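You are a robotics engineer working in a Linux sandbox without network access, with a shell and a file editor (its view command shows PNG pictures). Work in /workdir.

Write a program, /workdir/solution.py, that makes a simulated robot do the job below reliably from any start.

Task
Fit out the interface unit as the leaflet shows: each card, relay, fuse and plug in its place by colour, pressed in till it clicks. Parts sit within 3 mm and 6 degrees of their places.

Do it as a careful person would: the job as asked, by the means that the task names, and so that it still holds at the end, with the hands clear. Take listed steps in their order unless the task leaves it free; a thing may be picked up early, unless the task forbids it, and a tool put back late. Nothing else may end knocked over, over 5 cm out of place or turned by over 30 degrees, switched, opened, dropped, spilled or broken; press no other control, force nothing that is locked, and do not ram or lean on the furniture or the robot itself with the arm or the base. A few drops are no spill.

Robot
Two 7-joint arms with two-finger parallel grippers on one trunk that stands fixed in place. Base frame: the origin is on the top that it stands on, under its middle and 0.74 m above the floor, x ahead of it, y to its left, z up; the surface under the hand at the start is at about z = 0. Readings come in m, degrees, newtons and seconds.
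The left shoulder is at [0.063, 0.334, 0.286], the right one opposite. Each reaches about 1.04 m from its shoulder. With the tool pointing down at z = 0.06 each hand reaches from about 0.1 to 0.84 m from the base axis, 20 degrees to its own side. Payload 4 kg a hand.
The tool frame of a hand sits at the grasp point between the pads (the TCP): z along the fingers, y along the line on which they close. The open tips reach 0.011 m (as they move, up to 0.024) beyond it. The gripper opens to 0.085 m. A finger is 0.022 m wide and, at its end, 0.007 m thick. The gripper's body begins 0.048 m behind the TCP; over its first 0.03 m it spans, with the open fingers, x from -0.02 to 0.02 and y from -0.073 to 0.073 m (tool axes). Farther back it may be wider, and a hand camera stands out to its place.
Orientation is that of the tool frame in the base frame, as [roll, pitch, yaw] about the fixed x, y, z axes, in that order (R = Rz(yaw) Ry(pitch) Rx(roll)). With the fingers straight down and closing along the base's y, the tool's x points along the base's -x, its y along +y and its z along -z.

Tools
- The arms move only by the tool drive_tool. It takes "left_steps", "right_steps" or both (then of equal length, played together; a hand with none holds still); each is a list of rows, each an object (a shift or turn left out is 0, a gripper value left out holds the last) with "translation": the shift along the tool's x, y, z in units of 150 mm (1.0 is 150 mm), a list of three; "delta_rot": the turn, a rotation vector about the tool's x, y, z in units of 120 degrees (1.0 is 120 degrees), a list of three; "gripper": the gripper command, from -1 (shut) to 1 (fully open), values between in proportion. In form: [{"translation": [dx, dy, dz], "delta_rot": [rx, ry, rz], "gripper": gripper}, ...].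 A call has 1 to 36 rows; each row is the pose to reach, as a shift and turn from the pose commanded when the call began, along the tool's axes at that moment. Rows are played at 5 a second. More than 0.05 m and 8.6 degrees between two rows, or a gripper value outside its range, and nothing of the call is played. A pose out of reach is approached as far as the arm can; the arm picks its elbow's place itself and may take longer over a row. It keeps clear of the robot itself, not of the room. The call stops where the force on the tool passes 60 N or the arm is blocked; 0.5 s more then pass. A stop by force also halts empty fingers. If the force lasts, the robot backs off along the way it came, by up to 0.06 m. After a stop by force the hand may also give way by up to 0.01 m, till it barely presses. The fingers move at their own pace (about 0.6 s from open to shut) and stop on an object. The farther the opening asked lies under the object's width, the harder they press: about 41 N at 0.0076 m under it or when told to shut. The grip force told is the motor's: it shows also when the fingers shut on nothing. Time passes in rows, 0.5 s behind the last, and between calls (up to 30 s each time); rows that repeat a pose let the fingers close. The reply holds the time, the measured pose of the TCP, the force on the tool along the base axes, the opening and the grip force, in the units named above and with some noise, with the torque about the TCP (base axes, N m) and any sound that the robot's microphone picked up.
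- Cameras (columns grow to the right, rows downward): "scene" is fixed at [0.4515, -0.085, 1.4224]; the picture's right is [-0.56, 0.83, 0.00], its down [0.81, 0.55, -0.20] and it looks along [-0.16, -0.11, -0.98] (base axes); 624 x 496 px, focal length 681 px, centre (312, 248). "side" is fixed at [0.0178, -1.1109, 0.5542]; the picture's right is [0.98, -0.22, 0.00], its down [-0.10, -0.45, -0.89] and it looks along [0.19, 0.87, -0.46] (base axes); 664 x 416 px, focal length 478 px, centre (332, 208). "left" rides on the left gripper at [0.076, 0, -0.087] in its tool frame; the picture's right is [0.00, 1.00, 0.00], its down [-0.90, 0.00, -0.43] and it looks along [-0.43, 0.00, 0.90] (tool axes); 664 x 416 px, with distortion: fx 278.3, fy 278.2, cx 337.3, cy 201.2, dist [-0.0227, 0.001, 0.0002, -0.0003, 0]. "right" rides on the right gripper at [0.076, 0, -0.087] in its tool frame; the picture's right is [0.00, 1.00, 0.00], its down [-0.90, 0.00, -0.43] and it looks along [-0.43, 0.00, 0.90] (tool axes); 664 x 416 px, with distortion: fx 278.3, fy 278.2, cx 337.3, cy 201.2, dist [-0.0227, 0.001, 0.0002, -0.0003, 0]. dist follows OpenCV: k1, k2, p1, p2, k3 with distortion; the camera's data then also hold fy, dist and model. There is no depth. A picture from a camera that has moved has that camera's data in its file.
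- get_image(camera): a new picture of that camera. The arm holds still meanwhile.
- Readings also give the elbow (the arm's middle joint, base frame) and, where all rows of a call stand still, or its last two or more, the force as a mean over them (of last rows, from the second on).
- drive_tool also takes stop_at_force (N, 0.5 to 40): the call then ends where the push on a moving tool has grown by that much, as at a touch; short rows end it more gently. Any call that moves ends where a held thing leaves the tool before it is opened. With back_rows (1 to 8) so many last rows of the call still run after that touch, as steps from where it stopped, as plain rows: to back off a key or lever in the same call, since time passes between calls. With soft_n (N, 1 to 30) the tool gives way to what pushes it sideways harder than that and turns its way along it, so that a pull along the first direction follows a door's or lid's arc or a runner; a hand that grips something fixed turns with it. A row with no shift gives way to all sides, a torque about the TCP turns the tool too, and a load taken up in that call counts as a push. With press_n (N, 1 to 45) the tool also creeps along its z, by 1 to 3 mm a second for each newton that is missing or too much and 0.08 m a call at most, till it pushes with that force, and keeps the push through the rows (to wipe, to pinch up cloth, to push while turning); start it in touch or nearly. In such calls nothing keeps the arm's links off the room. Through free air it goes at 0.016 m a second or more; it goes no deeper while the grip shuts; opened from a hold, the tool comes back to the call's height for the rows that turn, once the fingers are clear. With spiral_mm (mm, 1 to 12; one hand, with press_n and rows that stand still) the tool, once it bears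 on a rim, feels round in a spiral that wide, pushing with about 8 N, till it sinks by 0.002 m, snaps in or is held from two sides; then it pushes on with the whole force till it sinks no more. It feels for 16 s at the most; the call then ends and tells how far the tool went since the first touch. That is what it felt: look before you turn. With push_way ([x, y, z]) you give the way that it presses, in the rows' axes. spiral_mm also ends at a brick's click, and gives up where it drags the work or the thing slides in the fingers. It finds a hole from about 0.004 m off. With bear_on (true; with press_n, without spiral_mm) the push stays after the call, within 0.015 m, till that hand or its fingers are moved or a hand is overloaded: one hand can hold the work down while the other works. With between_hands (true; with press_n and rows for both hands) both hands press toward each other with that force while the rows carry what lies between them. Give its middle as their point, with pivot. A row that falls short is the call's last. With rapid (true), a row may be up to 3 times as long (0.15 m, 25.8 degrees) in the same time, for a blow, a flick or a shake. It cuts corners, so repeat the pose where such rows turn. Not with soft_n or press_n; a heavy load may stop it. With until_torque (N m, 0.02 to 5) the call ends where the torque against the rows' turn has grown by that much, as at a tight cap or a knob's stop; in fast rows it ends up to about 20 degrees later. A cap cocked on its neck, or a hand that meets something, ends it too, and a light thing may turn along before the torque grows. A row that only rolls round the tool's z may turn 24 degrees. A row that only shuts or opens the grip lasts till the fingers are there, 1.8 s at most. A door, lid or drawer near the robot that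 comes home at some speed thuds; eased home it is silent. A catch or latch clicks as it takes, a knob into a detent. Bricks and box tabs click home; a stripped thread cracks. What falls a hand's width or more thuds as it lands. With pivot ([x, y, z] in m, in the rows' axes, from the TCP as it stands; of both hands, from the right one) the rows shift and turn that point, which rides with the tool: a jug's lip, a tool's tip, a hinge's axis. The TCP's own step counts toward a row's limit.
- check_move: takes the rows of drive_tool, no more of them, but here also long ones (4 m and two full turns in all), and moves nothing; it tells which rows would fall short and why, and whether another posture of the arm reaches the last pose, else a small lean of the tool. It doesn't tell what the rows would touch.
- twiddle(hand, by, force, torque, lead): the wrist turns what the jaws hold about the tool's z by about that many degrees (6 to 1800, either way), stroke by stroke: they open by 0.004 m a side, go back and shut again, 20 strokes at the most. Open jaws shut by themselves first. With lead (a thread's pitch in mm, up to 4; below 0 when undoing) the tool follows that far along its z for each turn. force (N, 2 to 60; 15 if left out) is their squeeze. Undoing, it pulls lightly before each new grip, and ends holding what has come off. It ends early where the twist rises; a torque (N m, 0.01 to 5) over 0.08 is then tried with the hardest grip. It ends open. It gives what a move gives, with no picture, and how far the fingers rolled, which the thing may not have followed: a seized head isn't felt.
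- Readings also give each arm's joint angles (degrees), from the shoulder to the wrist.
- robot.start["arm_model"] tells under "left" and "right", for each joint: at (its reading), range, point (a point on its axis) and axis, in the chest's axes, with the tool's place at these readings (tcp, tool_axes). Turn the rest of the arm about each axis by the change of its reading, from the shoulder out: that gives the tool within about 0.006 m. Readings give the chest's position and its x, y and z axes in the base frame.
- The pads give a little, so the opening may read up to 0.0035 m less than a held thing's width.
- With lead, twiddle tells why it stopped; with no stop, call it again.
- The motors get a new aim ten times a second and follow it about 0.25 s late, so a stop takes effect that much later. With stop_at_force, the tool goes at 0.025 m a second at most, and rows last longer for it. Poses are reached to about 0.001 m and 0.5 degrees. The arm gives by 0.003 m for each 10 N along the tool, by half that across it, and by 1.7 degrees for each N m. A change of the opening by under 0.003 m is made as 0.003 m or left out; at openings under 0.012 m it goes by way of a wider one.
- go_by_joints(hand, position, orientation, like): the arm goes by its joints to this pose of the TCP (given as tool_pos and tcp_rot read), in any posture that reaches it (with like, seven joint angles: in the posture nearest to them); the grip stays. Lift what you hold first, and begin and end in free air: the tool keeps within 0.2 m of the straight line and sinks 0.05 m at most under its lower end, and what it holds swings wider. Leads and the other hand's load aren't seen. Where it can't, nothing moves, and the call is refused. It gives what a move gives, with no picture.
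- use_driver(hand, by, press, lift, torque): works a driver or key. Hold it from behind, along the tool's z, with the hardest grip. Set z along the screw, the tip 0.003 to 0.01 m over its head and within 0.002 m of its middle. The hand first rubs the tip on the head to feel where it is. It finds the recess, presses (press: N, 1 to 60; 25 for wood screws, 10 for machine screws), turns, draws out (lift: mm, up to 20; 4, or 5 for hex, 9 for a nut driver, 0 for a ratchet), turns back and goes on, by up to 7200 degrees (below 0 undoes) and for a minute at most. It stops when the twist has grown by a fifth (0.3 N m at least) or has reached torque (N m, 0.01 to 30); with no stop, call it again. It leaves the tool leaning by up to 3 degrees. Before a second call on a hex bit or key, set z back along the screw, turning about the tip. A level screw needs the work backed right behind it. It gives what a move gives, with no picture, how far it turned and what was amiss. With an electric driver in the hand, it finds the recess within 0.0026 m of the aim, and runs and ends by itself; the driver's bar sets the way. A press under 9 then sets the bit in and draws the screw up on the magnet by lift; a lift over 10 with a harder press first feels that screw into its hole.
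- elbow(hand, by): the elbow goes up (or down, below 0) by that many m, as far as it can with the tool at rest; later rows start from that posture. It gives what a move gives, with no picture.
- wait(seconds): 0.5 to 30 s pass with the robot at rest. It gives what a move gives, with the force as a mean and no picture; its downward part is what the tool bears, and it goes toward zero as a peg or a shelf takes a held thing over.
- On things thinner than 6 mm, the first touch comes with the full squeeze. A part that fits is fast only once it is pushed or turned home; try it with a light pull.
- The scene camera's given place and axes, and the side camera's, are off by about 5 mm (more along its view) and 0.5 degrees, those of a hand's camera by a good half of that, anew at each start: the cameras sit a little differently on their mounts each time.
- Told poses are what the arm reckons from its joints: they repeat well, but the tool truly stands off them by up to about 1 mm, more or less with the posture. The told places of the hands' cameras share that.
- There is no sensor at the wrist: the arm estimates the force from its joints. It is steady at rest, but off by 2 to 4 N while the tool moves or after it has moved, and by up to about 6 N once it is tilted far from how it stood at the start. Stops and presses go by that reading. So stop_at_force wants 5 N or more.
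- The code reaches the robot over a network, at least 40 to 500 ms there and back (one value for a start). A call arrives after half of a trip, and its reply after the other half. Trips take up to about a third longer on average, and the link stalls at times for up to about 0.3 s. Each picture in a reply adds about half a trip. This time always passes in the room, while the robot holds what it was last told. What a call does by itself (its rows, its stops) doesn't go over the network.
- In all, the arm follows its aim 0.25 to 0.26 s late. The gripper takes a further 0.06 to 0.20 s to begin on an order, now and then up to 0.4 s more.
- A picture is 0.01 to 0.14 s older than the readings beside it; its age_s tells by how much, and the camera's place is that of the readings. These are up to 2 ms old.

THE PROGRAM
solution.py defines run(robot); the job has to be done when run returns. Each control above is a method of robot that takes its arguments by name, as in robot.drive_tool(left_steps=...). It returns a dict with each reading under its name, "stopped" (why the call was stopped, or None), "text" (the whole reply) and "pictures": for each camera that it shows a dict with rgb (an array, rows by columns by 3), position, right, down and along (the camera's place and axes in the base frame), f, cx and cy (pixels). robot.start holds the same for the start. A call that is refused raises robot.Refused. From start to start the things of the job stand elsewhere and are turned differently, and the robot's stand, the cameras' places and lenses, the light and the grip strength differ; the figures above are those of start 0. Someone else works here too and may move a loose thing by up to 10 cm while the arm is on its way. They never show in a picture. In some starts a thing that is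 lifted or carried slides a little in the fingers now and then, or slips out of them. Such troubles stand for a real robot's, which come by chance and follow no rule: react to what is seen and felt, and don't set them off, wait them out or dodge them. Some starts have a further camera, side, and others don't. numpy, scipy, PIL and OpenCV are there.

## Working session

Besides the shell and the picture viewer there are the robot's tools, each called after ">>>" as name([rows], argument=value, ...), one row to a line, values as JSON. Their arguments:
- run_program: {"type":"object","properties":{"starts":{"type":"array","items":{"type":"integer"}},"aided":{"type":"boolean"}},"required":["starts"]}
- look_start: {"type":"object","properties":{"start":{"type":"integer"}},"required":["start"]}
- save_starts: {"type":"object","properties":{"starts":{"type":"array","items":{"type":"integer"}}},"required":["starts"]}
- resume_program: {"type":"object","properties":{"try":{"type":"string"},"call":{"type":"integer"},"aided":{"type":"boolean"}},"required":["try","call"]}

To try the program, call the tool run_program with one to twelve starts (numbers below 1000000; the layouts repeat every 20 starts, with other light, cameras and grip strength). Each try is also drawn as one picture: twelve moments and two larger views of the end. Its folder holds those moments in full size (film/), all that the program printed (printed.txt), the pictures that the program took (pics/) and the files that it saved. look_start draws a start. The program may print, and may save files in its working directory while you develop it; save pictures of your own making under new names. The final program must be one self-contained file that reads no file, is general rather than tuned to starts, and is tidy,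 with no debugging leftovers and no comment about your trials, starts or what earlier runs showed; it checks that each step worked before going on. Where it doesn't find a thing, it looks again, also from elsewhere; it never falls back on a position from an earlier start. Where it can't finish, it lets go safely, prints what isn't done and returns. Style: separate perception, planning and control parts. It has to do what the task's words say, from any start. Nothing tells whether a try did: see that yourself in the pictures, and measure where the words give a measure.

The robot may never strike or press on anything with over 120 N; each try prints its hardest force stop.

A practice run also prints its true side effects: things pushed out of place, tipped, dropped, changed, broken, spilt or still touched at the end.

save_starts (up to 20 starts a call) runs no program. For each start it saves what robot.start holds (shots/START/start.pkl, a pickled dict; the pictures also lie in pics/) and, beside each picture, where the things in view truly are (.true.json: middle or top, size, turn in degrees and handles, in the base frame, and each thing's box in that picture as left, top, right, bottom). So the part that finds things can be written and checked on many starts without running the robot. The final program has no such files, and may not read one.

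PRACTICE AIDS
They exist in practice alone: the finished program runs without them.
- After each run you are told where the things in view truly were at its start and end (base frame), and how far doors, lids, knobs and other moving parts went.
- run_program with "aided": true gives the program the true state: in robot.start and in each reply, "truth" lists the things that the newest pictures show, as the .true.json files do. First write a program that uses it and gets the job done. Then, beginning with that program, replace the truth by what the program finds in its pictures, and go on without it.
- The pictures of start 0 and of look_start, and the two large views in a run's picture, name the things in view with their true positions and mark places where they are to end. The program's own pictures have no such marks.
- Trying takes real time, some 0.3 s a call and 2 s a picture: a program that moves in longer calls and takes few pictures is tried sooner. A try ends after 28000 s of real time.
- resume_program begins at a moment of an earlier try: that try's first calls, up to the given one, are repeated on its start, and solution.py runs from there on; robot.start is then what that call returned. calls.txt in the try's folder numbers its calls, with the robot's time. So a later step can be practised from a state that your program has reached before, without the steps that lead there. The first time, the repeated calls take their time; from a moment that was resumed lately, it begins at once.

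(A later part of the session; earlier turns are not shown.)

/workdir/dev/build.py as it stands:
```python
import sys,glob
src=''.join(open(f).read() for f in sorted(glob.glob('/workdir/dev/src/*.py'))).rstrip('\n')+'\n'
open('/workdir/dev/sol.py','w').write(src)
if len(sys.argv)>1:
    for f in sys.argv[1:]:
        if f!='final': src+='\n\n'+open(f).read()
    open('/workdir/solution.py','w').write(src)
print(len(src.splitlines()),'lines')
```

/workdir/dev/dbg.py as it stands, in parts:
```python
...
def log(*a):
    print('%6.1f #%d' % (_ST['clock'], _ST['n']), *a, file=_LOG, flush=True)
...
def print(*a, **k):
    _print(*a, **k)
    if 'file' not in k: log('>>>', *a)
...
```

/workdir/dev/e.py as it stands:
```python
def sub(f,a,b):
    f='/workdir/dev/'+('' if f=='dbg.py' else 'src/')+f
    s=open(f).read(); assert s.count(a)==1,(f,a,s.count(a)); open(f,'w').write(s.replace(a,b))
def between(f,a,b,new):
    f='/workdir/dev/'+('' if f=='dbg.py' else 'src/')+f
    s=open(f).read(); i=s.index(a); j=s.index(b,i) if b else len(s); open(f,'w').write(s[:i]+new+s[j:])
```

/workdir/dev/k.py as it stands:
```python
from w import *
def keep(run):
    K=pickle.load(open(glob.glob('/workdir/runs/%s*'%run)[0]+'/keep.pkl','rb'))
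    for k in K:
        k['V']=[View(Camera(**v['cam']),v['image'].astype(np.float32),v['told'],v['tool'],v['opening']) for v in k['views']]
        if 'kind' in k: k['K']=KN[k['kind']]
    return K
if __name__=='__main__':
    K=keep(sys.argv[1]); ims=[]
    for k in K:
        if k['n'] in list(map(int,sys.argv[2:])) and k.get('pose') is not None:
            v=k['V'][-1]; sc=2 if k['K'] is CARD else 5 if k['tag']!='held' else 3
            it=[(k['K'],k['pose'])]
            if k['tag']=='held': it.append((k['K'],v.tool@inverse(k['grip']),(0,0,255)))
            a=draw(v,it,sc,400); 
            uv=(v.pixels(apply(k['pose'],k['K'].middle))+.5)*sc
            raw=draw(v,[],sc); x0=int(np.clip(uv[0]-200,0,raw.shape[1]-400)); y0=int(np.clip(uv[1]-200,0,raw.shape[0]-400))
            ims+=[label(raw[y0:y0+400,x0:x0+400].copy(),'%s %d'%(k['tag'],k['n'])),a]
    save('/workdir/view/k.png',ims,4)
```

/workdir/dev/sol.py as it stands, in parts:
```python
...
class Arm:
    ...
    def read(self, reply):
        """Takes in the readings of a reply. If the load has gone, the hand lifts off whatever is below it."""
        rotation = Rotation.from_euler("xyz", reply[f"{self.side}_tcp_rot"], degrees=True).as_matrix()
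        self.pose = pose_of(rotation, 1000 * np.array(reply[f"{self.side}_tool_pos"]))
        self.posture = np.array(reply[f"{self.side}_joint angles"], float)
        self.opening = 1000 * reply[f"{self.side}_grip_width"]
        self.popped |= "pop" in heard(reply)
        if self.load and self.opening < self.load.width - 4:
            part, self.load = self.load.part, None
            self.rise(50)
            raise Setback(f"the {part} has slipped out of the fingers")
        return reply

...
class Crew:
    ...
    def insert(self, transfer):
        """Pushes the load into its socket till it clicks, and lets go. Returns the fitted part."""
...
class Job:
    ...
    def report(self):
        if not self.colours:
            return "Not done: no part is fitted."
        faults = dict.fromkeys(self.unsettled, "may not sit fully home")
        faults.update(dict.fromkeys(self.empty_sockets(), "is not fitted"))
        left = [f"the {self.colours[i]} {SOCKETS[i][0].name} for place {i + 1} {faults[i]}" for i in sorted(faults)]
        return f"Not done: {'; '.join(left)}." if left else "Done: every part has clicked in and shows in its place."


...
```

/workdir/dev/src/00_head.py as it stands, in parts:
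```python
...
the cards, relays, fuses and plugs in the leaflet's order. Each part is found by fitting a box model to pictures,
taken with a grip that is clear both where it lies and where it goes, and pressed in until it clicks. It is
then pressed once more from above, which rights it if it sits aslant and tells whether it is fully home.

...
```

```bash
cd /workdir && cat dev/src/30_kin.py dev/src/32_look.py; grep -n -i -E "start [0-9]|trial|debug|todo|earlier run|open\(|pickle|truth" solution.py
```

```text
# ======================================================================================================================
# Planning: arm postures and routes
# ======================================================================================================================

ELBOW_SWINGS = np.array([0, -15, 15, -30, 30, -45, 45, -60, 60])
PARKED = np.array([8.0, -5, 0, 45, 0, 45, 0])   # raised, and turned in a little to keep off the wall


def parked_like(posture):
    """The parked posture with the hand rolled as in the given one."""
    return np.r_[PARKED[:6], posture[6]]


def zyz_angles(rotations, flip):
    """Angles of turns about z, y and z that make up the rotations; flip (1 or -1) is the sign of the middle one."""
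    first = np.arctan2(flip * rotations[..., 1, 2], flip * rotations[..., 0, 2])
    middle = flip * np.arccos(np.clip(rotations[..., 2, 2], -1, 1))
    last = np.arctan2(flip * rotations[..., 2, 1], -flip * rotations[..., 2, 0])
    return np.degrees(np.stack([first, middle, last], axis=-1))


class Kinematics:
    """One arm: three joints at the shoulder, one at the elbow and three at the wrist."""

    def __init__(self, model, chest):
        self.limits = np.array(model["range"], float)
        self.axes, self.points = np.zeros((7, 3)), np.zeros((7, 3))
        moved = np.eye(4)
        for i, reading in enumerate(model["at"]):
            back = inverse(moved) @ chest
            self.axes[i] = unit(back[:3, :3] @ model["axis"][i])
            self.points[i] = apply(back, 1000 * np.array(model["point"][i]))
            moved = moved @ self.joint_motion(i, np.array([reading]))[0]
        tool_axes = Rotation.from_matrix(np.array(model["tool_axes"]).T).as_matrix()
        self.home = inverse(moved) @ chest @ pose_of(tool_axes, 1000 * np.array(model["tcp"]))
        self.signs = np.sign(self.axes.sum(1))
        heights = np.r_[self.points[[1, 3, 5], 2], self.home[2, 3]]
        self.shoulder = np.r_[self.points[0, :2], heights[0]]
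        self.upper, self.fore, self.hand = np.diff(heights)
        self.links = joined(box(0, 0, span, radius).at(shift(*self.points[joint]))
                            for joint, span, radius in ((1, (170, self.upper), 60), (3, (0, self.fore), 56)))

    def joint_motion(self, joint, angles):
        rotations = Rotation.from_rotvec(np.outer(angles, self.axes[joint]), degrees=True).as_matrix()
        return pose_of(rotations, self.points[joint] - rotations @ self.points[joint])

    def forward(self, postures):
        """The tool's poses and the poses of the two long links, for rows of joint angles."""
        postures = np.atleast_2d(postures)
        chain = list(itertools.accumulate((self.joint_motion(i, postures[:, i]) for i in range(7)), np.matmul))
        return chain[6] @ self.home, np.stack([chain[2], chain[4]], axis=1) @ self.links.poses

    def tool(self, posture):
        return self.forward(posture)[0][0]

    def postures(self, tools):
        """Joint angles (tools x options x 7) for the elbow swings and both wrist bends, and how strained each is."""
        span = tools[:, None, :3, 3] - self.hand * tools[:, None, :3, 2] - self.shoulder
        distance, ahead = np.linalg.norm(span, axis=-1, keepdims=True), unit(span)
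        along = np.clip((distance ** 2 + self.upper ** 2 - self.fore ** 2) / (2 * distance), -self.upper, self.upper)
        aside = unit(np.cross(UP, ahead))
        swing = np.radians(ELBOW_SWINGS)[:, None]
        outward = np.cross(ahead, aside) * np.cos(swing) + aside * np.sin(swing)
        upper = (ahead * along + outward * np.sqrt(self.upper ** 2 - along ** 2)) / self.upper
        hinge = np.cross(outward, ahead)
        bend = np.degrees(np.arccos(np.clip((upper * unit(span - self.upper * upper)).sum(-1), -1, 1)))
        frames = np.stack([np.cross(hinge, upper), hinge, upper], axis=-1)
        forward, backward = zyz_angles(frames, 1), zyz_angles(frames, -1)
        shoulder = np.where(np.abs(forward[..., 2:]) <= 90, forward, backward)
        forearm = frames @ turn("y", bend)[..., :3, :3]
        wrist = np.swapaxes(forearm, -1, -2) @ tools[:, None, :3, :3] @ self.home[:3, :3].T
        angles = np.concatenate([np.concatenate([shoulder, bend[..., None], zyz_angles(wrist, flip)], axis=-1)
                                 for flip in (1, -1)], axis=1) * self.signs
        room = np.minimum(angles - self.limits[:, 0], self.limits[:, 1] - angles) - (10, 4, 10, 2, 10, 4, 8)
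        room[..., 3] = np.minimum(room[..., 3], angles[..., 3] - 22)
        strain = (np.exp(-np.maximum(room, 0) / 6).sum(-1) + np.tile(np.abs(ELBOW_SWINGS), 2) / 90
                  + np.abs(angles[..., 4]) / 180)
        return angles, np.where(room.min(-1) > 0, strain, np.inf)

    def best_postures(self, tools, rise, obstacles):
        """For each pose the easiest posture at the top of a straight rise from it, and its cost (inf if none)."""
        low, strain = self.postures(tools)
        high, strain_high = self.postures(raised(tools, rise))
        costs = np.maximum(strain, strain_high)
        costs[np.abs(high - low)[..., 3:].max(-1) > 70] = np.inf
        for postures in (low, high) if rise else (low,):
            left = np.isfinite(costs)
            gaps = obstacles.gaps(self.forward(postures[left])[1], self.links, 50) if left.any() else 0
            costs[left] += np.where(gaps > 10, (50 - gaps) / 60, np.inf)
        best, rows = costs.argmin(1), np.arange(len(tools))
        return high[rows, best], costs[rows, best]

    def reaching(self, posture, goal):
        """The posture near the given one that brings the tool to the goal, leaning where it has to."""
        weights = np.array([1, 1, 1, 0.7, 0.7, 0.7])
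        for _ in range(8):
            tools = self.forward(posture + np.r_[np.zeros((1, 7)), np.eye(7)])[0]
            errors = np.array([twist_of(inverse(goal) @ tool) for tool in tools]) * weights
            slopes = errors[1:] - errors[0]
            step = np.linalg.solve(slopes @ slopes.T + 0.3 * np.eye(7), -slopes @ errors[0])
            posture = np.clip(posture + np.clip(step, -15, 15), self.limits[:, 0] + 3, self.limits[:, 1] - 1)
        return posture

    def bulk(self, posture, opening):
        tools, links = self.forward(posture)
        return Solids(links[0], self.links.half, self.links.radius) + hand_bulk(opening).at(tools[0])


def waypoints(kinematics, start, goal):
    """Ever more postures by way of which an arm may get from one to the other, and how much room it is to keep."""

    def displaced(offsets, postures=(start, goal, (start + goal) / 2)):
        return [kinematics.reaching(posture, shift(*offset) @ kinematics.tool(posture))
                for offset in offsets for posture in postures]

    nodes = [start, goal] + [np.r_[posture[0], parked_like(posture)[1:]] for posture in (start, goal)]
    nodes += displaced([(0, 0, z) for z in (50, 110, 200)])
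    yield nodes, 1.0
    nodes += displaced([(x, y, z) for x, y in ((90, 0), (-70, 0), (30, 90), (30, -90)) for z in (90, 220)])
    nodes += displaced([(0, 0, 350)])
    yield nodes, 1.0
    nodes += displaced([(x, y, 15) for x in (-40, 0, 40) for y in (-40, 0, 40)], (start, goal))
    yield nodes, 0.5


def plan_route(kinematics, start, goal, load, obstacles):
    """Low postures between which the joints can move evenly while the arm and its load keep clear, or None."""

    def gaps(postures):
        tools, links = kinematics.forward(postures)
        return np.minimum(obstacles.gaps(tools[:, None] @ load.poses, load, 25),
                          obstacles.gaps(links, kinematics.links, 25))

    end_gaps = gaps([start, goal])
    end_points = kinematics.forward([start, goal])[0][:, :3, 3]

    def is_clear(a, b, room):
        postures = np.linspace(a, b, int(np.abs(a - b).max() / 2) + 3)
        away = np.linalg.norm(kinematics.forward(postures)[0][:, None, :3, 3] - end_points, axis=-1)
        return (gaps(postures) >= np.minimum(18 * room, (end_gaps - 1.5 + 0.15 * room ** 2 * away).min(1))).all()

    for nodes, room in waypoints(kinematics, start, goal):
        climbs = np.maximum(kinematics.forward(nodes)[0][:, 2, 3] - end_points[:, 2].max(), 0)
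        queue, reached = [(0.0, 0.0, (0,))], set()
        while queue:
            _, length, path = heapq.heappop(queue)
            last = path[-1]
            if last in reached or (len(path) > 1 and not is_clear(nodes[path[-2]], nodes[last], room)):
                continue
            if last == 1:
                return [nodes[i] for i in path[1:]]
            reached.add(last)
            for i in set(range(len(nodes))) - reached:
                total = length + np.linalg.norm(nodes[i] - nodes[last]) + 10 + 0.2 * climbs[i]
                heapq.heappush(queue, (total + np.linalg.norm(nodes[i] - goal), total, path + (i,)))
    return None


def route_height(kinematics, route):
    """How high the tool gets on a route."""
    return kinematics.forward(np.linspace(route[:-1], route[1:], 10).reshape(-1, 7))[0][:, 2, 3].max()


# ======================================================================================================================
# Planning: where to look from
# ======================================================================================================================

VIEW_DIRECTIONS = [(0, 0)] + [(azimuth, slant) for slant in (14, 28, 42) for azimuth in range(0, 360, 45)]
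VIEW_POSES = np.array([turn("z", azimuth) @ turn("y", slant) @ turn("z", roll - azimuth) @ turn("x", 180)
                       for azimuth, slant in VIEW_DIRECTIONS for roll in range(0, 360, 30)])


def patch(centre, width, length=None):
    """A level grid of points around a place."""
    steps = np.linspace(-0.5, 0.5, 5)
    return centre + np.array([(a * width, b * (length or width), 0) for a in steps for b in steps])


def plan_views(arm, points, distance, obstacles, blockers, earlier=(), line=-UP, aslant=False):
    """Postures, best first, in which the camera sees the points unlike the earlier views do.

    It looks about along the given line, or else aslant to it and from a side from which it has not looked before.
    """
    cameras = shift(*points.mean(0)) @ VIEW_POSES @ shift(z=-distance) @ turn("x", -8)
    tools = cameras @ inverse(CAMERA_MOUNT)
    postures, costs = arm.kinematics.best_postures(tools, 0, obstacles)
    bulk = hand_bulk(FULL_OPENING)
    costs[obstacles.gaps(tools[:, None] @ bulk.poses, bulk) < 22] = np.inf
    costs += np.abs(postures - arm.posture).max(1) / 90
    slants = angles_to(VIEW_POSES[:, :3, 2], line)
    if aslant:
        costs += np.abs(slants - 33) / 7
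        costs += sum(6 * ramp(angles_to(VIEW_POSES[:, :3, 2], points.mean(0) - view.eye), 50, 10) for view in earlier)
    else:
        costs += slants / 22
    own = fingers(FULL_OPENING) + finger_links(FULL_OPENING)
    for i in np.flatnonzero(np.isfinite(costs)):
        seen = (arm.camera.frames(arm.camera.pixels(apply(inverse(cameras[i]), points)), 15)
                & ~(own.grown(5).at(tools[i]) + blockers).hide(cameras[i, :3, 3], points))
        costs[i] += 12 * (1 - seen.mean())
        costs[i] += sum(5 * ramp(difference(cameras[i], view.pose)[1], 100, 20) for view in earlier if not aslant)
    return [(costs[i], postures[i], tools[i]) for i in np.argsort(costs)[:6] if np.isfinite(costs[i])]
```

```bash
cd /workdir && python3 - <<'E'
import sys; sys.path.insert(0,'/workdir/dev')
from e import *
sub('00_head.py','''and pressed in until it clicks. It is
then pressed once more from above,''','''and pressed in until it clicks. It is then
pressed once more from above,''')
import glob,re
for p in sorted(glob.glob('runs/0[2-5]*/log.txt')):
    L=open(p).read().splitlines()
    for i,l in enumerate(L):
        if 'has slipped' in l and not any('INJECT' in x for x in L[max(0,i-4):i]):
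            prev=[x for x in L[:i] if ' refit ' in x or ' held ' in x and 'thing' not in x][-1]
            t=lambda x:float(x.split()[0]); n=lambda x:int(x.split()[1][1:])
            print(p.split('/')[1], prev.split()[2], ' '.join(l.split()[5:7]), 'dt %.0f dn %d'%(t(l)-t(prev), n(l)-n(prev)), L[i-1].split()[2], 'Done' if any('Done: every' in x for x in L) else 'NOT')
E
python3 dev/build.py final
```

```text
029_start87 refit card has dt 9 dn 5 move NOT
030_start102 refit green plug dt 9 dn 5 go_by_joints NOT
030_start108 refit green plug dt 11 dn 6 go_by_joints NOT
031_start113 held pink fuse dt 31 dn 11 >>> Done
031_start113 refit teal fuse dt 7 dn 5 move Done
035_start203 refit white card dt 9 dn 5 drive_tool Done
035_start204 refit pink fuse dt 8 dn 5 drive_tool Done
035_start204 refit green plug dt 10 dn 6 go_by_joints Done
035_start205 refit green plug dt 9 dn 5 drive_tool Done
035_start206 refit green card dt 9 dn 5 drive_tool Done
035_start206 refit green plug dt 11 dn 6 go_by_joints Done
035_start207 refit red card dt 14 dn 7 move Done
040_start222 refit green plug dt 9 dn 6 go_by_joints Done
044_start207 refit red card dt 19 dn 6 go_by_joints NOT
045_start210 refit purple relay dt 10 dn 7 move Done
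045_start210 refit green plug dt 7 dn 5 drive_tool Done
046_start212 refit green card dt 9 dn 5 drive_tool Done
046_start212 refit blue card dt 10 dn 5 drive_tool Done
046_start214 refit purple relay dt 8 dn 5 drive_tool Done
046_start216 held purple relay dt 5 dn 3 drive_tool Done
046_start217 refit pink fuse dt 12 dn 6 go_by_joints Done
046_start220 refit red card dt 8 dn 5 drive_tool Done
047_start232 refit white card dt 9 dn 5 drive_tool Done
047_start236 refit blue card dt 9 dn 5 drive_tool Done
051_start241 refit pink fuse dt 12 dn 6 go_by_joints Done
051_start241 refit green plug dt 8 dn 5 drive_tool Done
051_start244 refit green plug dt 10 dn 6 go_by_joints Done
051_start246 refit green plug dt 10 dn 6 go_by_joints Done
2103 lines
```

>>> run_program(starts=[253,254,255,256,257,258,259,260,261,262,263,264])

```text
start 253: the program ran to its end; ended at 1400 s after 598 calls; force stops 0; side effects: none; picture: runs/052_start253/film.png
truly, at the start (base frame, m): red plug-in card middle [0.234, 0.558, 0.067], turned -73.0 degrees; white plug-in card middle [0.257, 0.482, 0.067], turned -73.0 degrees; yellow plug-in card middle [0.211, 0.635, 0.067], turned -73.0 degrees; green plug-in card middle [0.245, 0.52, 0.067], turned -73.0 degrees; blue plug-in card middle [0.222, 0.597, 0.067], turned -73.0 degrees; orange relay middle [0.341, -0.126, 0.03], turned -97.0 degrees; purple relay middle [0.352, -0.035, 0.03], turned -97.0 degrees; purple relay middle [0.347, -0.081, 0.03], turned -97.0 degrees; orange relay middle [0.253, -0.275, 0.011], turned 91.0 degrees; pink fuse middle [0.074, -0.164, 0.005], turned -71.0 degrees; teal fuse middle [0.283, -0.073, 0.022], turned -97.0 degrees; green terminal plug middle [0.15, -0.081, 0.008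], turned 31.0 degrees; green terminal plug middle [0.277, -0.119, 0.022], turned -97.0 degrees; leaflet middle [0.547, -0.041, 0.133], turned -102.0 degrees; card holder middle [0.233, 0.56, 0.02], turned -73.0 degrees; relay holder middle [0.312, -0.1, 0.008], turned -97.0 degrees
truly, at the end (base frame, m): red plug-in card middle [0.32, 0.361, 0.077], turned -90.0 degrees; white plug-in card middle [0.32, 0.335, 0.077], turned -90.0 degrees; yellow plug-in card middle [0.32, 0.31, 0.077], turned -90.0 degrees; green plug-in card middle [0.32, 0.285, 0.077], turned -90.0 degrees; blue plug-in card middle [0.32, 0.259, 0.077], turned -90.0 degrees; orange relay middle [0.354, 0.198, 0.047], turned -90.0 degrees; purple relay middle [0.354, 0.158, 0.047], turned -89.0 degrees; purple relay middle [0.354, 0.118, 0.047], turned -89.0 degrees; orange relay middle [0.354, 0.078, 0.047], turned -89.0 degrees; pink fuse middle [0.28, 0.198, 0.033], turned -89.0 degrees; teal fuse middle [0.28, 0.158, 0.033], turned -89.0 degrees; green terminal plug middle [0.28, 0.078, 0.032], turned -90.0 degrees; green terminal plug middle [0.28, 0.118, 0.032], turned -89.0 degrees
Setback: the red card has slipped out of the fingers.
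Setback: the red card is not where it was.
Setback: the red card is not where it was.
Setback: the red card does not click into its socket.
Done: every part has clicked in and shows in its place.

start 254: the program ran to its end; ended at 963 s after 484 calls; force stops 0; side effects: none; picture: runs/052_start254/film.png
truly, at the start (base frame, m): red plug-in card middle [0.342, 0.464, 0.067], turned -107.0 degrees; white plug-in card middle [0.318, 0.387, 0.067], turned -107.0 degrees; yellow plug-in card middle [0.365, 0.54, 0.067], turned -107.0 degrees; green plug-in card middle [0.33, 0.425, 0.067], turned -107.0 degrees; blue plug-in card middle [0.353, 0.502, 0.067], turned -107.0 degrees; orange relay middle [0.455, -0.118, 0.011], turned 46.0 degrees; purple relay middle [0.332, -0.121, 0.03], turned -90.0 degrees; purple relay middle [0.388, -0.191, 0.011], turned -93.0 degrees; orange relay middle [0.332, -0.259, 0.03], turned -90.0 degrees; pink fuse middle [0.283, -0.368, 0.005], turned 108.0 degrees; teal fuse middle [0.268, -0.167, 0.022], turned -90.0 degrees; green terminal plug middle [0.108, 0.004, 0.008], turned 72.0 degrees; green terminal plug middle [0.198, -0.096, 0.008], turned -117.0 degrees; relay holder middle [0.3, -0.19, 0.008], turned -90.0 degrees; leaflet middle [0.608, 0.029, 0.133], turned -88.0 degrees; card holder middle [0.342, 0.465, 0.02], turned -107.0 degrees
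truly, at the end (base frame, m): red plug-in card middle [0.32, 0.261, 0.077], turned -90.0 degrees; white plug-in card middle [0.32, 0.235, 0.077], turned -90.0 degrees; yellow plug-in card middle [0.32, 0.21, 0.077], turned -90.0 degrees; green plug-in card middle [0.32, 0.184, 0.077], turned -90.0 degrees; blue plug-in card middle [0.32, 0.159, 0.077], turned -90.0 degrees; orange relay middle [0.354, -0.022, 0.047], turned -90.0 degrees; purple relay middle [0.354, 0.058, 0.047], turned -90.0 degrees; purple relay middle [0.354, 0.018, 0.047], turned -89.0 degrees; orange relay middle [0.354, 0.098, 0.047], turned -90.0 degrees; pink fuse middle [0.28, 0.098, 0.033], turned -89.0 degrees; teal fuse middle [0.28, 0.058, 0.033], turned -89.0 degrees; green terminal plug middle [0.28, -0.022, 0.032], turned 91.0 degrees; green terminal plug middle [0.28, 0.018, 0.032], turned -89.0 degrees
Setback: the green plug has slipped out of the fingers.
Done: every part has clicked in and shows in its place.

start 255: the program ran to its end; ended at 991 s after 470 calls; force stops 0; side effects: none; picture: runs/052_start255/film.png
truly, at the start (base frame, m): red plug-in card middle [0.31, 0.315, 0.067], turned -123.0 degrees; white plug-in card middle [0.266, 0.248, 0.067], turned -123.0 degrees; yellow plug-in card middle [0.354, 0.381, 0.067], turned -123.0 degrees; green plug-in card middle [0.288, 0.281, 0.067], turned -123.0 degrees; blue plug-in card middle [0.332, 0.348, 0.067], turned -123.0 degrees; orange relay middle [0.368, -0.294, 0.03], turned -97.0 degrees; purple relay middle [0.379, -0.203, 0.03], turned -97.0 degrees; purple relay middle [0.373, -0.249, 0.03], turned -97.0 degrees; orange relay middle [0.437, -0.424, 0.011], turned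 120.0 degrees; pink fuse middle [0.226, -0.34, 0.005], turned 176.0 degrees; teal fuse middle [0.31, -0.241, 0.022], turned -97.0 degrees; green terminal plug middle [0.139, -0.123, 0.008], turned -86.0 degrees; green terminal plug middle [0.304, -0.286, 0.022], turned -97.0 degrees; leaflet middle [0.537, -0.134, 0.133], turned -94.0 degrees; relay holder middle [0.339, -0.267, 0.008], turned -97.0 degrees; card holder middle [0.311, 0.316, 0.02], turned -123.0 degrees
truly, at the end (base frame, m): red plug-in card middle [0.32, 0.161, 0.077], turned -90.0 degrees; white plug-in card middle [0.32, 0.135, 0.077], turned -90.0 degrees; yellow plug-in card middle [0.32, 0.11, 0.077], turned -90.0 degrees; green plug-in card middle [0.32, 0.085, 0.077], turned -90.0 degrees; blue plug-in card middle [0.32, 0.059, 0.077], turned -90.0 degrees; orange relay middle [0.354, -0.002, 0.047], turned -90.0 degrees; purple relay middle [0.354, -0.042, 0.047], turned -90.0 degrees; purple relay middle [0.354, -0.082, 0.047], turned -90.0 degrees; orange relay middle [0.354, -0.122, 0.047], turned -90.0 degrees; pink fuse middle [0.28, -0.002, 0.033], turned -90.0 degrees; teal fuse middle [0.28, -0.042, 0.033], turned -90.0 degrees; green terminal plug middle [0.28, -0.122, 0.032], turned -90.0 degrees; green terminal plug middle [0.28, -0.082, 0.033], turned -91.0 degrees
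Setback: the fingers did not close properly on the orange relay.
Done: every part has clicked in and shows in its place.

start 256: the program ran to its end; ended at 1614 s after 677 calls; force stops 0; side effects: none; picture: runs/052_start256/film.png
truly, at the start (base frame, m): red plug-in card middle [0.179, 0.103, 0.067], turned -72.0 degrees; white plug-in card middle [0.204, 0.026, 0.067], turned -72.0 degrees; yellow plug-in card middle [0.155, 0.179, 0.067], turned -72.0 degrees; green plug-in card middle [0.192, 0.065, 0.067], turned -72.0 degrees; blue plug-in card middle [0.167, 0.141, 0.067], turned -72.0 degrees; orange relay middle [0.41, -0.495, 0.011], turned 70.0 degrees; purple relay middle [0.41, -0.418, 0.011], turned -122.0 degrees; purple relay middle [0.332, -0.467, 0.03], turned -90.0 degrees; orange relay middle [0.493, -0.56, 0.011], turned -45.0 degrees; pink fuse middle [0.427, -0.599, 0.005], turned 15.0 degrees; teal fuse middle [0.089, -0.448, 0.005], turned 19.0 degrees; green terminal plug middle [0.268, -0.421, 0.022], turned -90.0 degrees; green terminal plug middle [0.268, -0.513, 0.022], turned -90.0 degrees; relay holder middle [0.3, -0.49, 0.008], turned -90.0 degrees; leaflet middle [0.587, -0.299, 0.133], turned -94.0 degrees
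truly, at the end (base frame, m): red plug-in card middle [0.32, -0.039, 0.077], turned -90.0 degrees; white plug-in card middle [0.32, -0.065, 0.077], turned -90.0 degrees; yellow plug-in card middle [0.32, -0.09, 0.077], turned -90.0 degrees; green plug-in card middle [0.32, -0.115, 0.077], turned -90.0 degrees; blue plug-in card middle [0.32, -0.141, 0.077], turned -90.0 degrees; orange relay middle [0.354, -0.322, 0.047], turned -90.0 degrees; purple relay middle [0.353, -0.284, 0.049], turned -90.0 degrees; purple relay middle [0.354, -0.242, 0.047], turned -90.0 degrees; orange relay middle [0.354, -0.202, 0.047], turned -89.0 degrees; pink fuse middle [0.28, -0.202, 0.033], turned -90.0 degrees; teal fuse middle [0.28, -0.242, 0.033], turned -90.0 degrees; green terminal plug middle [0.28, -0.322, 0.032], turned 90.0 degrees; green terminal plug middle [0.28, -0.282, 0.032], turned -90.0 degrees
Setback: the fingers did not close properly on the orange relay.
Setback: the pink fuse has slipped out of the fingers.
Setback: the pink fuse does not click into its socket.
Setback: the green plug does not click into its socket.
Done: every part has clicked in and shows in its place.

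start 257: the program ran to its end; ended at 1004 s after 428 calls; force stops 0; side effects: none; picture: runs/052_start257/film.png
truly, at the start (base frame, m): red plug-in card middle [0.225, 0.327, 0.067], turned -114.0 degrees; white plug-in card middle [0.192, 0.254, 0.067], turned -114.0 degrees; yellow plug-in card middle [0.258, 0.4, 0.067], turned -114.0 degrees; green plug-in card middle [0.209, 0.291, 0.067], turned -114.0 degrees; blue plug-in card middle [0.241, 0.364, 0.067], turned -114.0 degrees; orange relay middle [0.329, -0.27, 0.03], turned -88.0 degrees; purple relay middle [0.326, -0.178, 0.03], turned -88.0 degrees; purple relay middle [0.327, -0.224, 0.03], turned -88.0 degrees; orange relay middle [0.404, -0.298, 0.011], turned -65.0 degrees; pink fuse middle [0.279, -0.378, 0.005], turned 10.0 degrees; teal fuse middle [0.145, -0.313, 0.005], turned 103.0 degrees; green terminal plug middle [0.132, -0.211, 0.008], turned 125.0 degrees; green terminal plug middle [0.265, -0.271, 0.022], turned -88.0 degrees; leaflet middle [0.571, -0.199, 0.133], turned -85.0 degrees; relay holder middle [0.296, -0.247, 0.008], turned -88.0 degrees; card holder middle [0.226, 0.329, 0.02], turned -114.0 degrees
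truly, at the end (base frame, m): red plug-in card middle [0.32, 0.161, 0.077], turned -90.0 degrees; white plug-in card middle [0.32, 0.135, 0.077], turned -90.0 degrees; yellow plug-in card middle [0.32, 0.11, 0.077], turned -90.0 degrees; green plug-in card middle [0.32, 0.084, 0.077], turned -90.0 degrees; blue plug-in card middle [0.32, 0.059, 0.077], turned -90.0 degrees; orange relay middle [0.354, -0.002, 0.047], turned -90.0 degrees; purple relay middle [0.354, -0.042, 0.047], turned -89.0 degrees; purple relay middle [0.354, -0.082, 0.047], turned -90.0 degrees; orange relay middle [0.354, -0.122, 0.047], turned -90.0 degrees; pink fuse middle [0.28, -0.002, 0.033], turned -89.0 degrees; teal fuse middle [0.28, -0.042, 0.033], turned -90.0 degrees; green terminal plug middle [0.28, -0.122, 0.032], turned -90.0 degrees; green terminal plug middle [0.28, -0.082, 0.032], turned -90.0 degrees
Done: every part has clicked in and shows in its place.

start 258: the program ran to its end; ended at 3811 s after 1481 calls; force stops 0; side effects: none; picture: runs/052_start258/film.png
truly, at the start (base frame, m): red plug-in card middle [0.212, 0.429, 0.067], turned -93.0 degrees; white plug-in card middle [0.208, 0.349, 0.067], turned -93.0 degrees; yellow plug-in card middle [0.217, 0.509, 0.067], turned -93.0 degrees; green plug-in card middle [0.21, 0.389, 0.067], turned -93.0 degrees; blue plug-in card middle [0.215, 0.469, 0.067], turned -93.0 degrees; orange relay middle [0.391, -0.216, 0.011], turned -87.0 degrees; purple relay middle [0.422, -0.132, 0.011], turned 49.0 degrees; purple relay middle [0.332, -0.167, 0.03], turned -90.0 degrees; orange relay middle [0.357, -0.316, 0.011], turned 161.0 degrees; pink fuse middle [0.091, -0.228, 0.005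], turned -175.0 degrees; teal fuse middle [0.268, -0.167, 0.022], turned -90.0 degrees; green terminal plug middle [0.21, -0.077, 0.008], turned 11.0 degrees; green terminal plug middle [0.268, -0.213, 0.022], turned -90.0 degrees; leaflet middle [0.567, -0.131, 0.133], turned -89.0 degrees; relay holder middle [0.3, -0.19, 0.008], turned -90.0 degrees; card holder middle [0.212, 0.431, 0.02], turned -93.0 degrees
truly, at the end (base frame, m): red plug-in card middle [0.32, 0.261, 0.077], turned -90.0 degrees; white plug-in card middle [0.32, 0.235, 0.081], turned -90.0 degrees; yellow plug-in card middle [0.32, 0.21, 0.077], turned -90.0 degrees; green plug-in card middle [0.32, 0.185, 0.077], turned -90.0 degrees; blue plug-in card middle [0.32, 0.159, 0.077], turned -90.0 degrees; orange relay middle [0.354, 0.098, 0.047], turned -91.0 degrees; purple relay middle [0.354, 0.018, 0.047], turned -90.0 degrees; purple relay middle [0.354, 0.058, 0.047], turned -91.0 degrees; orange relay middle [0.354, -0.023, 0.047], turned -90.0 degrees; pink fuse middle [0.28, 0.098, 0.033], turned -90.0 degrees; teal fuse middle [0.28, 0.058, 0.033], turned -90.0 degrees; green terminal plug middle [0.28, -0.022, 0.032], turned -90.0 degrees; green terminal plug middle [0.28, 0.018, 0.032], turned -90.0 degrees
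Setback: the white card has slipped out of the fingers.
Setback: no white card can be found.
Setback: no white card can be found.
Setback: no white card can be found.
Setback: no white card can be found.
Setback: no white card can be found.
Setback: no white card can be found.
Setback: no white card can be found.
Setback: no white card can be found.
Not done: the white card for place 2 is not fitted.

start 259: the program ran to its end; ended at 1218 s after 510 calls; force stops 0; side effects: none; picture: runs/052_start259/film.png
truly, at the start (base frame, m): red plug-in card middle [0.206, 0.551, 0.067], turned -58.0 degrees; white plug-in card middle [0.249, 0.484, 0.067], turned -58.0 degrees; yellow plug-in card middle [0.163, 0.619, 0.067], turned -58.0 degrees; green plug-in card middle [0.228, 0.518, 0.067], turned -58.0 degrees; blue plug-in card middle [0.185, 0.585, 0.067], turned -58.0 degrees; orange relay middle [0.385, -0.11, 0.011], turned -75.0 degrees; purple relay middle [0.332, -0.021, 0.03], turned -90.0 degrees; purple relay middle [0.376, -0.047, 0.011], turned 85.0 degrees; orange relay middle [0.398, -0.182, 0.011], turned 132.0 degrees; pink fuse middle [0.151, -0.137, 0.005], turned 94.0 degrees; teal fuse middle [0.193, 0.019, 0.005], turned -113.0 degrees; green terminal plug middle [0.105, 0.012, 0.008], turned -110.0 degrees; green terminal plug middle [0.142, -0.046, 0.008], turned 29.0 degrees; leaflet middle [0.571, 0.007, 0.133], turned -81.0 degrees; relay holder middle [0.3, -0.09, 0.008], turned -90.0 degrees; card holder middle [0.205, 0.553, 0.02], turned -58.0 degrees
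truly, at the end (base frame, m): red plug-in card middle [0.32, 0.361, 0.077], turned -90.0 degrees; white plug-in card middle [0.32, 0.335, 0.077], turned -90.0 degrees; yellow plug-in card middle [0.32, 0.31, 0.077], turned -90.0 degrees; green plug-in card middle [0.32, 0.285, 0.077], turned -90.0 degrees; blue plug-in card middle [0.32, 0.259, 0.077], turned -90.0 degrees; orange relay middle [0.354, 0.078, 0.047], turned -90.0 degrees; purple relay middle [0.354, 0.158, 0.047], turned -90.0 degrees; purple relay middle [0.354, 0.118, 0.047], turned -90.0 degrees; orange relay middle [0.354, 0.198, 0.047], turned -90.0 degrees; pink fuse middle [0.28, 0.198, 0.033], turned -90.0 degrees; teal fuse middle [0.28, 0.158, 0.033], turned -90.0 degrees; green terminal plug middle [0.28, 0.118, 0.032], turned -90.0 degrees; green terminal plug middle [0.28, 0.078, 0.032], turned -90.0 degrees
Setback: the fingers did not close properly on the pink fuse.
Done: every part has clicked in and shows in its place.

start 260: the program ran to its end; ended at 826 s after 397 calls; force stops 0; side effects: none; picture: runs/052_start260/film.png
truly, at the start (base frame, m): red plug-in card middle [0.176, -0.005, 0.067], turned -100.0 degrees; white plug-in card middle [0.163, -0.084, 0.067], turned -100.0 degrees; yellow plug-in card middle [0.19, 0.074, 0.067], turned -100.0 degrees; green plug-in card middle [0.169, -0.044, 0.067], turned -100.0 degrees; blue plug-in card middle [0.183, 0.034, 0.067], turned -100.0 degrees; orange relay middle [0.363, -0.489, 0.03], turned -86.0 degrees; purple relay middle [0.357, -0.397, 0.03], turned -86.0 degrees; purple relay middle [0.36, -0.443, 0.03], turned -86.0 degrees; orange relay middle [0.391, -0.653, 0.011],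 turned 77.0 degrees; pink fuse middle [0.146, -0.535, 0.005], turned 64.0 degrees; teal fuse middle [0.296, -0.448, 0.022], turned -86.0 degrees; green terminal plug middle [0.203, -0.379, 0.008], turned 142.0 degrees; green terminal plug middle [0.202, -0.488, 0.008], turned 117.0 degrees; relay holder middle [0.33, -0.468, 0.008], turned -86.0 degrees; leaflet middle [0.595, -0.299, 0.133], turned -87.0 degrees
truly, at the end (base frame, m): red plug-in card middle [0.32, -0.039, 0.077], turned -90.0 degrees; white plug-in card middle [0.32, -0.065, 0.077], turned -90.0 degrees; yellow plug-in card middle [0.32, -0.09, 0.077], turned -90.0 degrees; green plug-in card middle [0.32, -0.115, 0.077], turned -90.0 degrees; blue plug-in card middle [0.32, -0.141, 0.077], turned -90.0 degrees; orange relay middle [0.354, -0.202, 0.047], turned -90.0 degrees; purple relay middle [0.354, -0.282, 0.047], turned -90.0 degrees; purple relay middle [0.354, -0.242, 0.047], turned -90.0 degrees; orange relay middle [0.354, -0.322, 0.047], turned -90.0 degrees; pink fuse middle [0.28, -0.202, 0.033], turned -91.0 degrees; teal fuse middle [0.28, -0.242, 0.033], turned -90.0 degrees; green terminal plug middle [0.28, -0.322, 0.032], turned -90.0 degrees; green terminal plug middle [0.28, -0.282, 0.032], turned -90.0 degrees
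Done: every part has clicked in and shows in its place.

start 261: the program ran to its end; ended at 867 s after 392 calls; force stops 0; side effects: none; picture: runs/052_start261/film.png
truly, at the start (base frame, m): red plug-in card middle [0.227, 0.312, 0.067], turned -115.0 degrees; white plug-in card middle [0.193, 0.24, 0.067], turned -115.0 degrees; yellow plug-in card middle [0.261, 0.385, 0.067], turned -115.0 degrees; green plug-in card middle [0.21, 0.276, 0.067], turned -115.0 degrees; blue plug-in card middle [0.244, 0.349, 0.067], turned -115.0 degrees; orange relay middle [0.423, -0.345, 0.011], turned -78.0 degrees; purple relay middle [0.332, -0.221, 0.03], turned -90.0 degrees; purple relay middle [0.332, -0.267, 0.03], turned -90.0 degrees; orange relay middle [0.461, -0.444, 0.011], turned -103.0 degrees; pink fuse middle [0.189, -0.397, 0.005], turned 5.0 degrees; teal fuse middle [0.268, -0.267, 0.022], turned -90.0 degrees; green terminal plug middle [0.268, -0.221, 0.022], turned -90.0 degrees; green terminal plug middle [0.184, -0.266, 0.008], turned -141.0 degrees; leaflet middle [0.554, -0.055, 0.133], turned -106.0 degrees; relay holder middle [0.3, -0.29, 0.008], turned -90.0 degrees; card holder middle [0.228, 0.314, 0.02], turned -115.0 degrees
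truly, at the end (base frame, m): red plug-in card middle [0.32, 0.161, 0.077], turned -90.0 degrees; white plug-in card middle [0.32, 0.135, 0.077], turned -90.0 degrees; yellow plug-in card middle [0.32, 0.11, 0.077], turned -90.0 degrees; green plug-in card middle [0.32, 0.085, 0.077], turned -90.0 degrees; blue plug-in card middle [0.32, 0.059, 0.077], turned -90.0 degrees; orange relay middle [0.354, -0.002, 0.047], turned -90.0 degrees; purple relay middle [0.354, -0.042, 0.047], turned -90.0 degrees; purple relay middle [0.354, -0.082, 0.047], turned -90.0 degrees; orange relay middle [0.354, -0.122, 0.047], turned -90.0 degrees; pink fuse middle [0.28, -0.002, 0.033], turned -90.0 degrees; teal fuse middle [0.28, -0.042, 0.033], turned -90.0 degrees; green terminal plug middle [0.28, -0.082, 0.033], turned -91.0 degrees; green terminal plug middle [0.28, -0.122, 0.033], turned -90.0 degrees
Done: every part has clicked in and shows in its place.

start 262: the program ran to its end; ended at 980 s after 407 calls; force stops 0; side effects: none; picture: runs/052_start262/film.png
truly, at the start (base frame, m): red plug-in card middle [0.258, 0.354, 0.067], turned -96.0 degrees; white plug-in card middle [0.25, 0.275, 0.067], turned -96.0 degrees; yellow plug-in card middle [0.267, 0.434, 0.067], turned -96.0 degrees; green plug-in card middle [0.254, 0.314, 0.067], turned -96.0 degrees; blue plug-in card middle [0.262, 0.394, 0.067], turned -96.0 degrees; orange relay middle [0.332, -0.299, 0.03], turned -90.0 degrees; purple relay middle [0.332, -0.207, 0.03], turned -90.0 degrees; purple relay middle [0.332, -0.253, 0.03], turned -90.0 degrees; orange relay middle [0.428, -0.26, 0.011], turned 60.0 degrees; pink fuse middle [0.205, -0.428, 0.005],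 turned 40.0 degrees; teal fuse middle [0.203, -0.238, 0.005], turned 1.0 degrees; green terminal plug middle [0.268, -0.207, 0.022], turned -90.0 degrees; green terminal plug middle [0.14, -0.247, 0.008], turned 10.0 degrees; leaflet middle [0.569, -0.119, 0.133], turned -90.0 degrees; relay holder middle [0.3, -0.276, 0.008], turned -90.0 degrees
truly, at the end (base frame, m): red plug-in card middle [0.32, 0.161, 0.077], turned -90.0 degrees; white plug-in card middle [0.32, 0.135, 0.077], turned -90.0 degrees; yellow plug-in card middle [0.32, 0.11, 0.077], turned -90.0 degrees; green plug-in card middle [0.32, 0.085, 0.077], turned -90.0 degrees; blue plug-in card middle [0.32, 0.059, 0.077], turned -90.0 degrees; orange relay middle [0.354, -0.002, 0.047], turned -90.0 degrees; purple relay middle [0.354, -0.042, 0.047], turned -90.0 degrees; purple relay middle [0.354, -0.082, 0.047], turned -90.0 degrees; orange relay middle [0.354, -0.122, 0.047], turned -90.0 degrees; pink fuse middle [0.28, -0.002, 0.033], turned -91.0 degrees; teal fuse middle [0.28, -0.042, 0.033], turned -90.0 degrees; green terminal plug middle [0.28, -0.082, 0.032], turned -90.0 degrees; green terminal plug middle [0.28, -0.122, 0.032], turned 90.0 degrees
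Done: every part has clicked in and shows in its place.

start 263: the program ran to its end; ended at 873 s after 429 calls; force stops 0; side effects: none; picture: runs/052_start263/film.png
truly, at the start (base frame, m): red plug-in card middle [0.355, 0.546, 0.067], turned -86.0 degrees; white plug-in card middle [0.361, 0.466, 0.067], turned -86.0 degrees; yellow plug-in card middle [0.35, 0.626, 0.067], turned -86.0 degrees; green plug-in card middle [0.358, 0.506, 0.067], turned -86.0 degrees; blue plug-in card middle [0.352, 0.586, 0.067], turned -86.0 degrees; orange relay middle [0.332, -0.113, 0.03], turned -90.0 degrees; purple relay middle [0.399, -0.02, 0.011], turned -149.0 degrees; purple relay middle [0.332, -0.067, 0.03], turned -90.0 degrees; orange relay middle [0.337, -0.203, 0.011], turned 158.0 degrees; pink fuse middle [0.131, -0.204, 0.005], turned -148.0 degrees; teal fuse middle [0.131, -0.017, 0.005], turned -50.0 degrees; green terminal plug middle [0.181, 0.101, 0.008], turned -177.0 degrees; green terminal plug middle [0.101, -0.095, 0.008], turned 137.0 degrees; leaflet middle [0.581, -0.003, 0.133], turned -91.0 degrees; relay holder middle [0.3, -0.09, 0.008], turned -90.0 degrees; card holder middle [0.355, 0.548, 0.02], turned -86.0 degrees
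truly, at the end (base frame, m): red plug-in card middle [0.32, 0.361, 0.077], turned -90.0 degrees; white plug-in card middle [0.32, 0.335, 0.077], turned -90.0 degrees; yellow plug-in card middle [0.32, 0.31, 0.077], turned -90.0 degrees; green plug-in card middle [0.32, 0.284, 0.077], turned -90.0 degrees; blue plug-in card middle [0.32, 0.259, 0.077], turned -90.0 degrees; orange relay middle [0.354, 0.198, 0.047], turned -90.0 degrees; purple relay middle [0.354, 0.118, 0.047], turned -90.0 degrees; purple relay middle [0.354, 0.158, 0.047], turned -91.0 degrees; orange relay middle [0.354, 0.078, 0.047], turned -90.0 degrees; pink fuse middle [0.28, 0.198, 0.033], turned -90.0 degrees; teal fuse middle [0.28, 0.158, 0.033], turned -90.0 degrees; green terminal plug middle [0.28, 0.078, 0.032], turned -90.0 degrees; green terminal plug middle [0.28, 0.118, 0.032], turned -90.0 degrees
Done: every part has clicked in and shows in its place.

start 264: the program ran to its end; ended at 1514 s after 613 calls; force stops 0; side effects: none; picture: runs/052_start264/film.png
truly, at the start (base frame, m): red plug-in card middle [0.214, 0.557, 0.067], turned -59.0 degrees; white plug-in card middle [0.255, 0.488, 0.067], turned -59.0 degrees; yellow plug-in card middle [0.173, 0.625, 0.067], turned -59.0 degrees; green plug-in card middle [0.235, 0.523, 0.067], turned -59.0 degrees; blue plug-in card middle [0.193, 0.591, 0.067], turned -59.0 degrees; orange relay middle [0.401, -0.091, 0.011], turned 72.0 degrees; purple relay middle [0.42, 0.002, 0.011], turned 76.0 degrees; purple relay middle [0.332, -0.067, 0.03], turned -90.0 degrees; orange relay middle [0.24, -0.288, 0.011], turned 100.0 degrees; pink fuse middle [0.218, -0.157, 0.005], turned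 147.0 degrees; teal fuse middle [0.268, -0.067, 0.022], turned -90.0 degrees; green terminal plug middle [0.121, 0.088, 0.008], turned 70.0 degrees; green terminal plug middle [0.268, -0.113, 0.022], turned -90.0 degrees; card holder middle [0.213, 0.558, 0.02], turned -59.0 degrees; leaflet middle [0.573, 0.059, 0.133], turned -93.0 degrees; relay holder middle [0.3, -0.09, 0.008], turned -90.0 degrees
truly, at the end (base frame, m): red plug-in card middle [0.32, 0.361, 0.077], turned -90.0 degrees; white plug-in card middle [0.32, 0.335, 0.077], turned -90.0 degrees; yellow plug-in card middle [0.32, 0.31, 0.077], turned -90.0 degrees; green plug-in card middle [0.32, 0.285, 0.077], turned -90.0 degrees; blue plug-in card middle [0.32, 0.259, 0.077], turned -90.0 degrees; orange relay middle [0.354, 0.078, 0.047], turned -89.0 degrees; purple relay middle [0.354, 0.118, 0.047], turned -90.0 degrees; purple relay middle [0.354, 0.158, 0.047], turned -90.0 degrees; orange relay middle [0.354, 0.198, 0.047], turned -90.0 degrees; pink fuse middle [0.28, 0.198, 0.033], turned -90.0 degrees; teal fuse middle [0.28, 0.158, 0.033], turned -90.0 degrees; green terminal plug middle [0.28, 0.078, 0.032], turned -90.0 degrees; green terminal plug middle [0.28, 0.118, 0.032], turned 91.0 degrees
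Setback: the red card has slipped out of the fingers.
Setback: the white card has slipped out of the fingers.
Setback: the green plug has slipped out of the fingers.
Done: every part has clicked in and shows in its place.
```

```bash
cd /workdir && ls runs/052_start256/film; ls runs/052_start256/pics | grep png | tail -32 | tr '\n' ' '; echo; cat dev/pv.py; head -c 600 runs/052_start256/pics/$(ls runs/052_start256/pics | grep json | tail -1); echo; grep -n get_image runs/052_start256/calls.txt | tail -32 | cut -d: -f2 | tr '\n' ';'
```

```text
00_0s.png
01_44s.png
02_103s.png
03_163s.png
04_263s.png
05_366s.png
06_577s.png
07_793s.png
08_986s.png
09_1162s.png
10_1440s.png
11_1614s.png
484_right.png 515_right.png 517_right.png 519_right.png 521_right.png 524_right.png 526_right.png 529_right.png 532_right.png 535_right.png 539_right.png 547_right.png 569_right.png 576_right.png 596_right.png 603_right.png 623_left.png 629_left.png 640_left.png 651_left.png 673_right.png 675_right.png 677_right.png 679_right.png 682_right.png 684_right.png 686_right.png 688_right.png 692_right.png 705_right.png 713_right.png 736_left.png 
from k import *
import json,re,os
from PIL import Image
def picview(run,call,K=None):
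    d=glob.glob('/workdir/runs/%s*'%run)[0]; K=K or keep(run)
    calls=[int(l.split()[0]) for l in open(d+'/calls.txt') if 'get_image' in l]
    pics=sorted((f for f in os.listdir(d+'/pics') if f.endswith('.png') and not f.startswith('000')),key=lambda f:int(f.split('_')[0]))
    i=int(np.argmin(np.abs(np.array(calls)-call))); f=d+'/pics/'+pics[i]
    p=json.load(open(f[:-4]+'.json')); p['rgb']=np.array(Image.open(f).convert('RGB'))
    cam=Camera.of(p)
    own=[v.camera for k in K for v in k['V'] if np.allclose(v.camera.focal,cam.focal) and np.allclose(v.camera.centre,cam.centre)]
    side=f.split('_')[-1][:-4]
    lines=[l for l in open(d+'/log.txt') if ' calibrate ' in l]
    l=lines[-1] if side=='left' else [x for x in lines if x.split()[-1]==lines[0].split()[-1]][-1]
    g=np.array(re.findall(r'\[([^\]]*)\]',l)[-1].split(),float)/100
    c=[v.camera for k in K for v in k['V'] if np.allclose(v.camera.gains,g,atol=0.001)]
    if c: cam=c[0]
    else: cam.gains=g; cam.correction=twist(np.array(re.findall(r'\[([^\]]*)\]',l)[-2].split(),float))
    told=camera_pose(p)
    return View(cam,p['rgb'].astype(np.float32),told,told@inverse(CAMERA_MOUNT),85.0)
if __name__=='__main__':
    K=keep('046_start212'); ims=[]
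    for call,xy,sl in ((134,(257.4,371.1,-95.4),(1,3)),(224,(256.8,371.4,-95.3),(1,))):
        v=picview('046_start212',call,K); slots=[SLOTS[i] for i in sl]
        rack=flat_pose(*xy)
        f=fit_upright([v],rack_with_cards(slots),rack,3,1.5,paint=COLOURS[CARD]); print(f.pose[:2,3],heading(f.pose),f.support,f.agreement)
        ims+=[draw(v,[],1),draw(v,[(rack_with_cards(slots),f.pose),(rack_with_cards(slots),flat_pose(261,371,-96),(0,0,255))],2)]
    cv2.imwrite('/workdir/view/k.png',np.vstack([ims[1],ims[3]])[...,::-1])
{"position": [0.3188, -0.0392, 0.3506], "right": [0.0013, -1.0, -0.0002], "down": [-0.9902, -0.0014, 0.1401], "along": [-0.1401, 0.0, -0.9902], "f": 278.3, "cx": 337.3, "cy": 201.2, "fy": 278.2, "dist": [-0.0227, 0.001, 0.0002, -0.0003, 0], "model": "radial", "age_s": 0.048}
432 1012.9 s get_image;461 1101.9 s get_image;463 1107.4 s get_image;465 1116.0 s get_image;467 1119.9 s get_image;470 1137.2 s get_image;472 1142.7 s get_image;475 1148.0 s get_image;478 1154.7 s get_image;480 1161.8 s get_image;484 1172.5 s get_image;492 1187.6 s get_image;513 1226.9 s get_image;520 1243.0 s get_image;540 1280.3 s get_image;546 1290.0 s get_image;566 1330.5 s get_image;572 1340.0 s get_image;582 1374.1 s get_image;593 1405.7 s get_image;614 1462.3 s get_image;616 1467.9 s get_image;618 1476.6 s get_image;620 1480.3 s get_image;623 1497.3 s get_image;625 1501.8 s get_image;627 1509.0 s get_image;629 1513.2 s get_image;632 1525.6 s get_image;645 1551.4 s get_image;653 1565.9 s get_image;675 1608.3 s get_image;
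```

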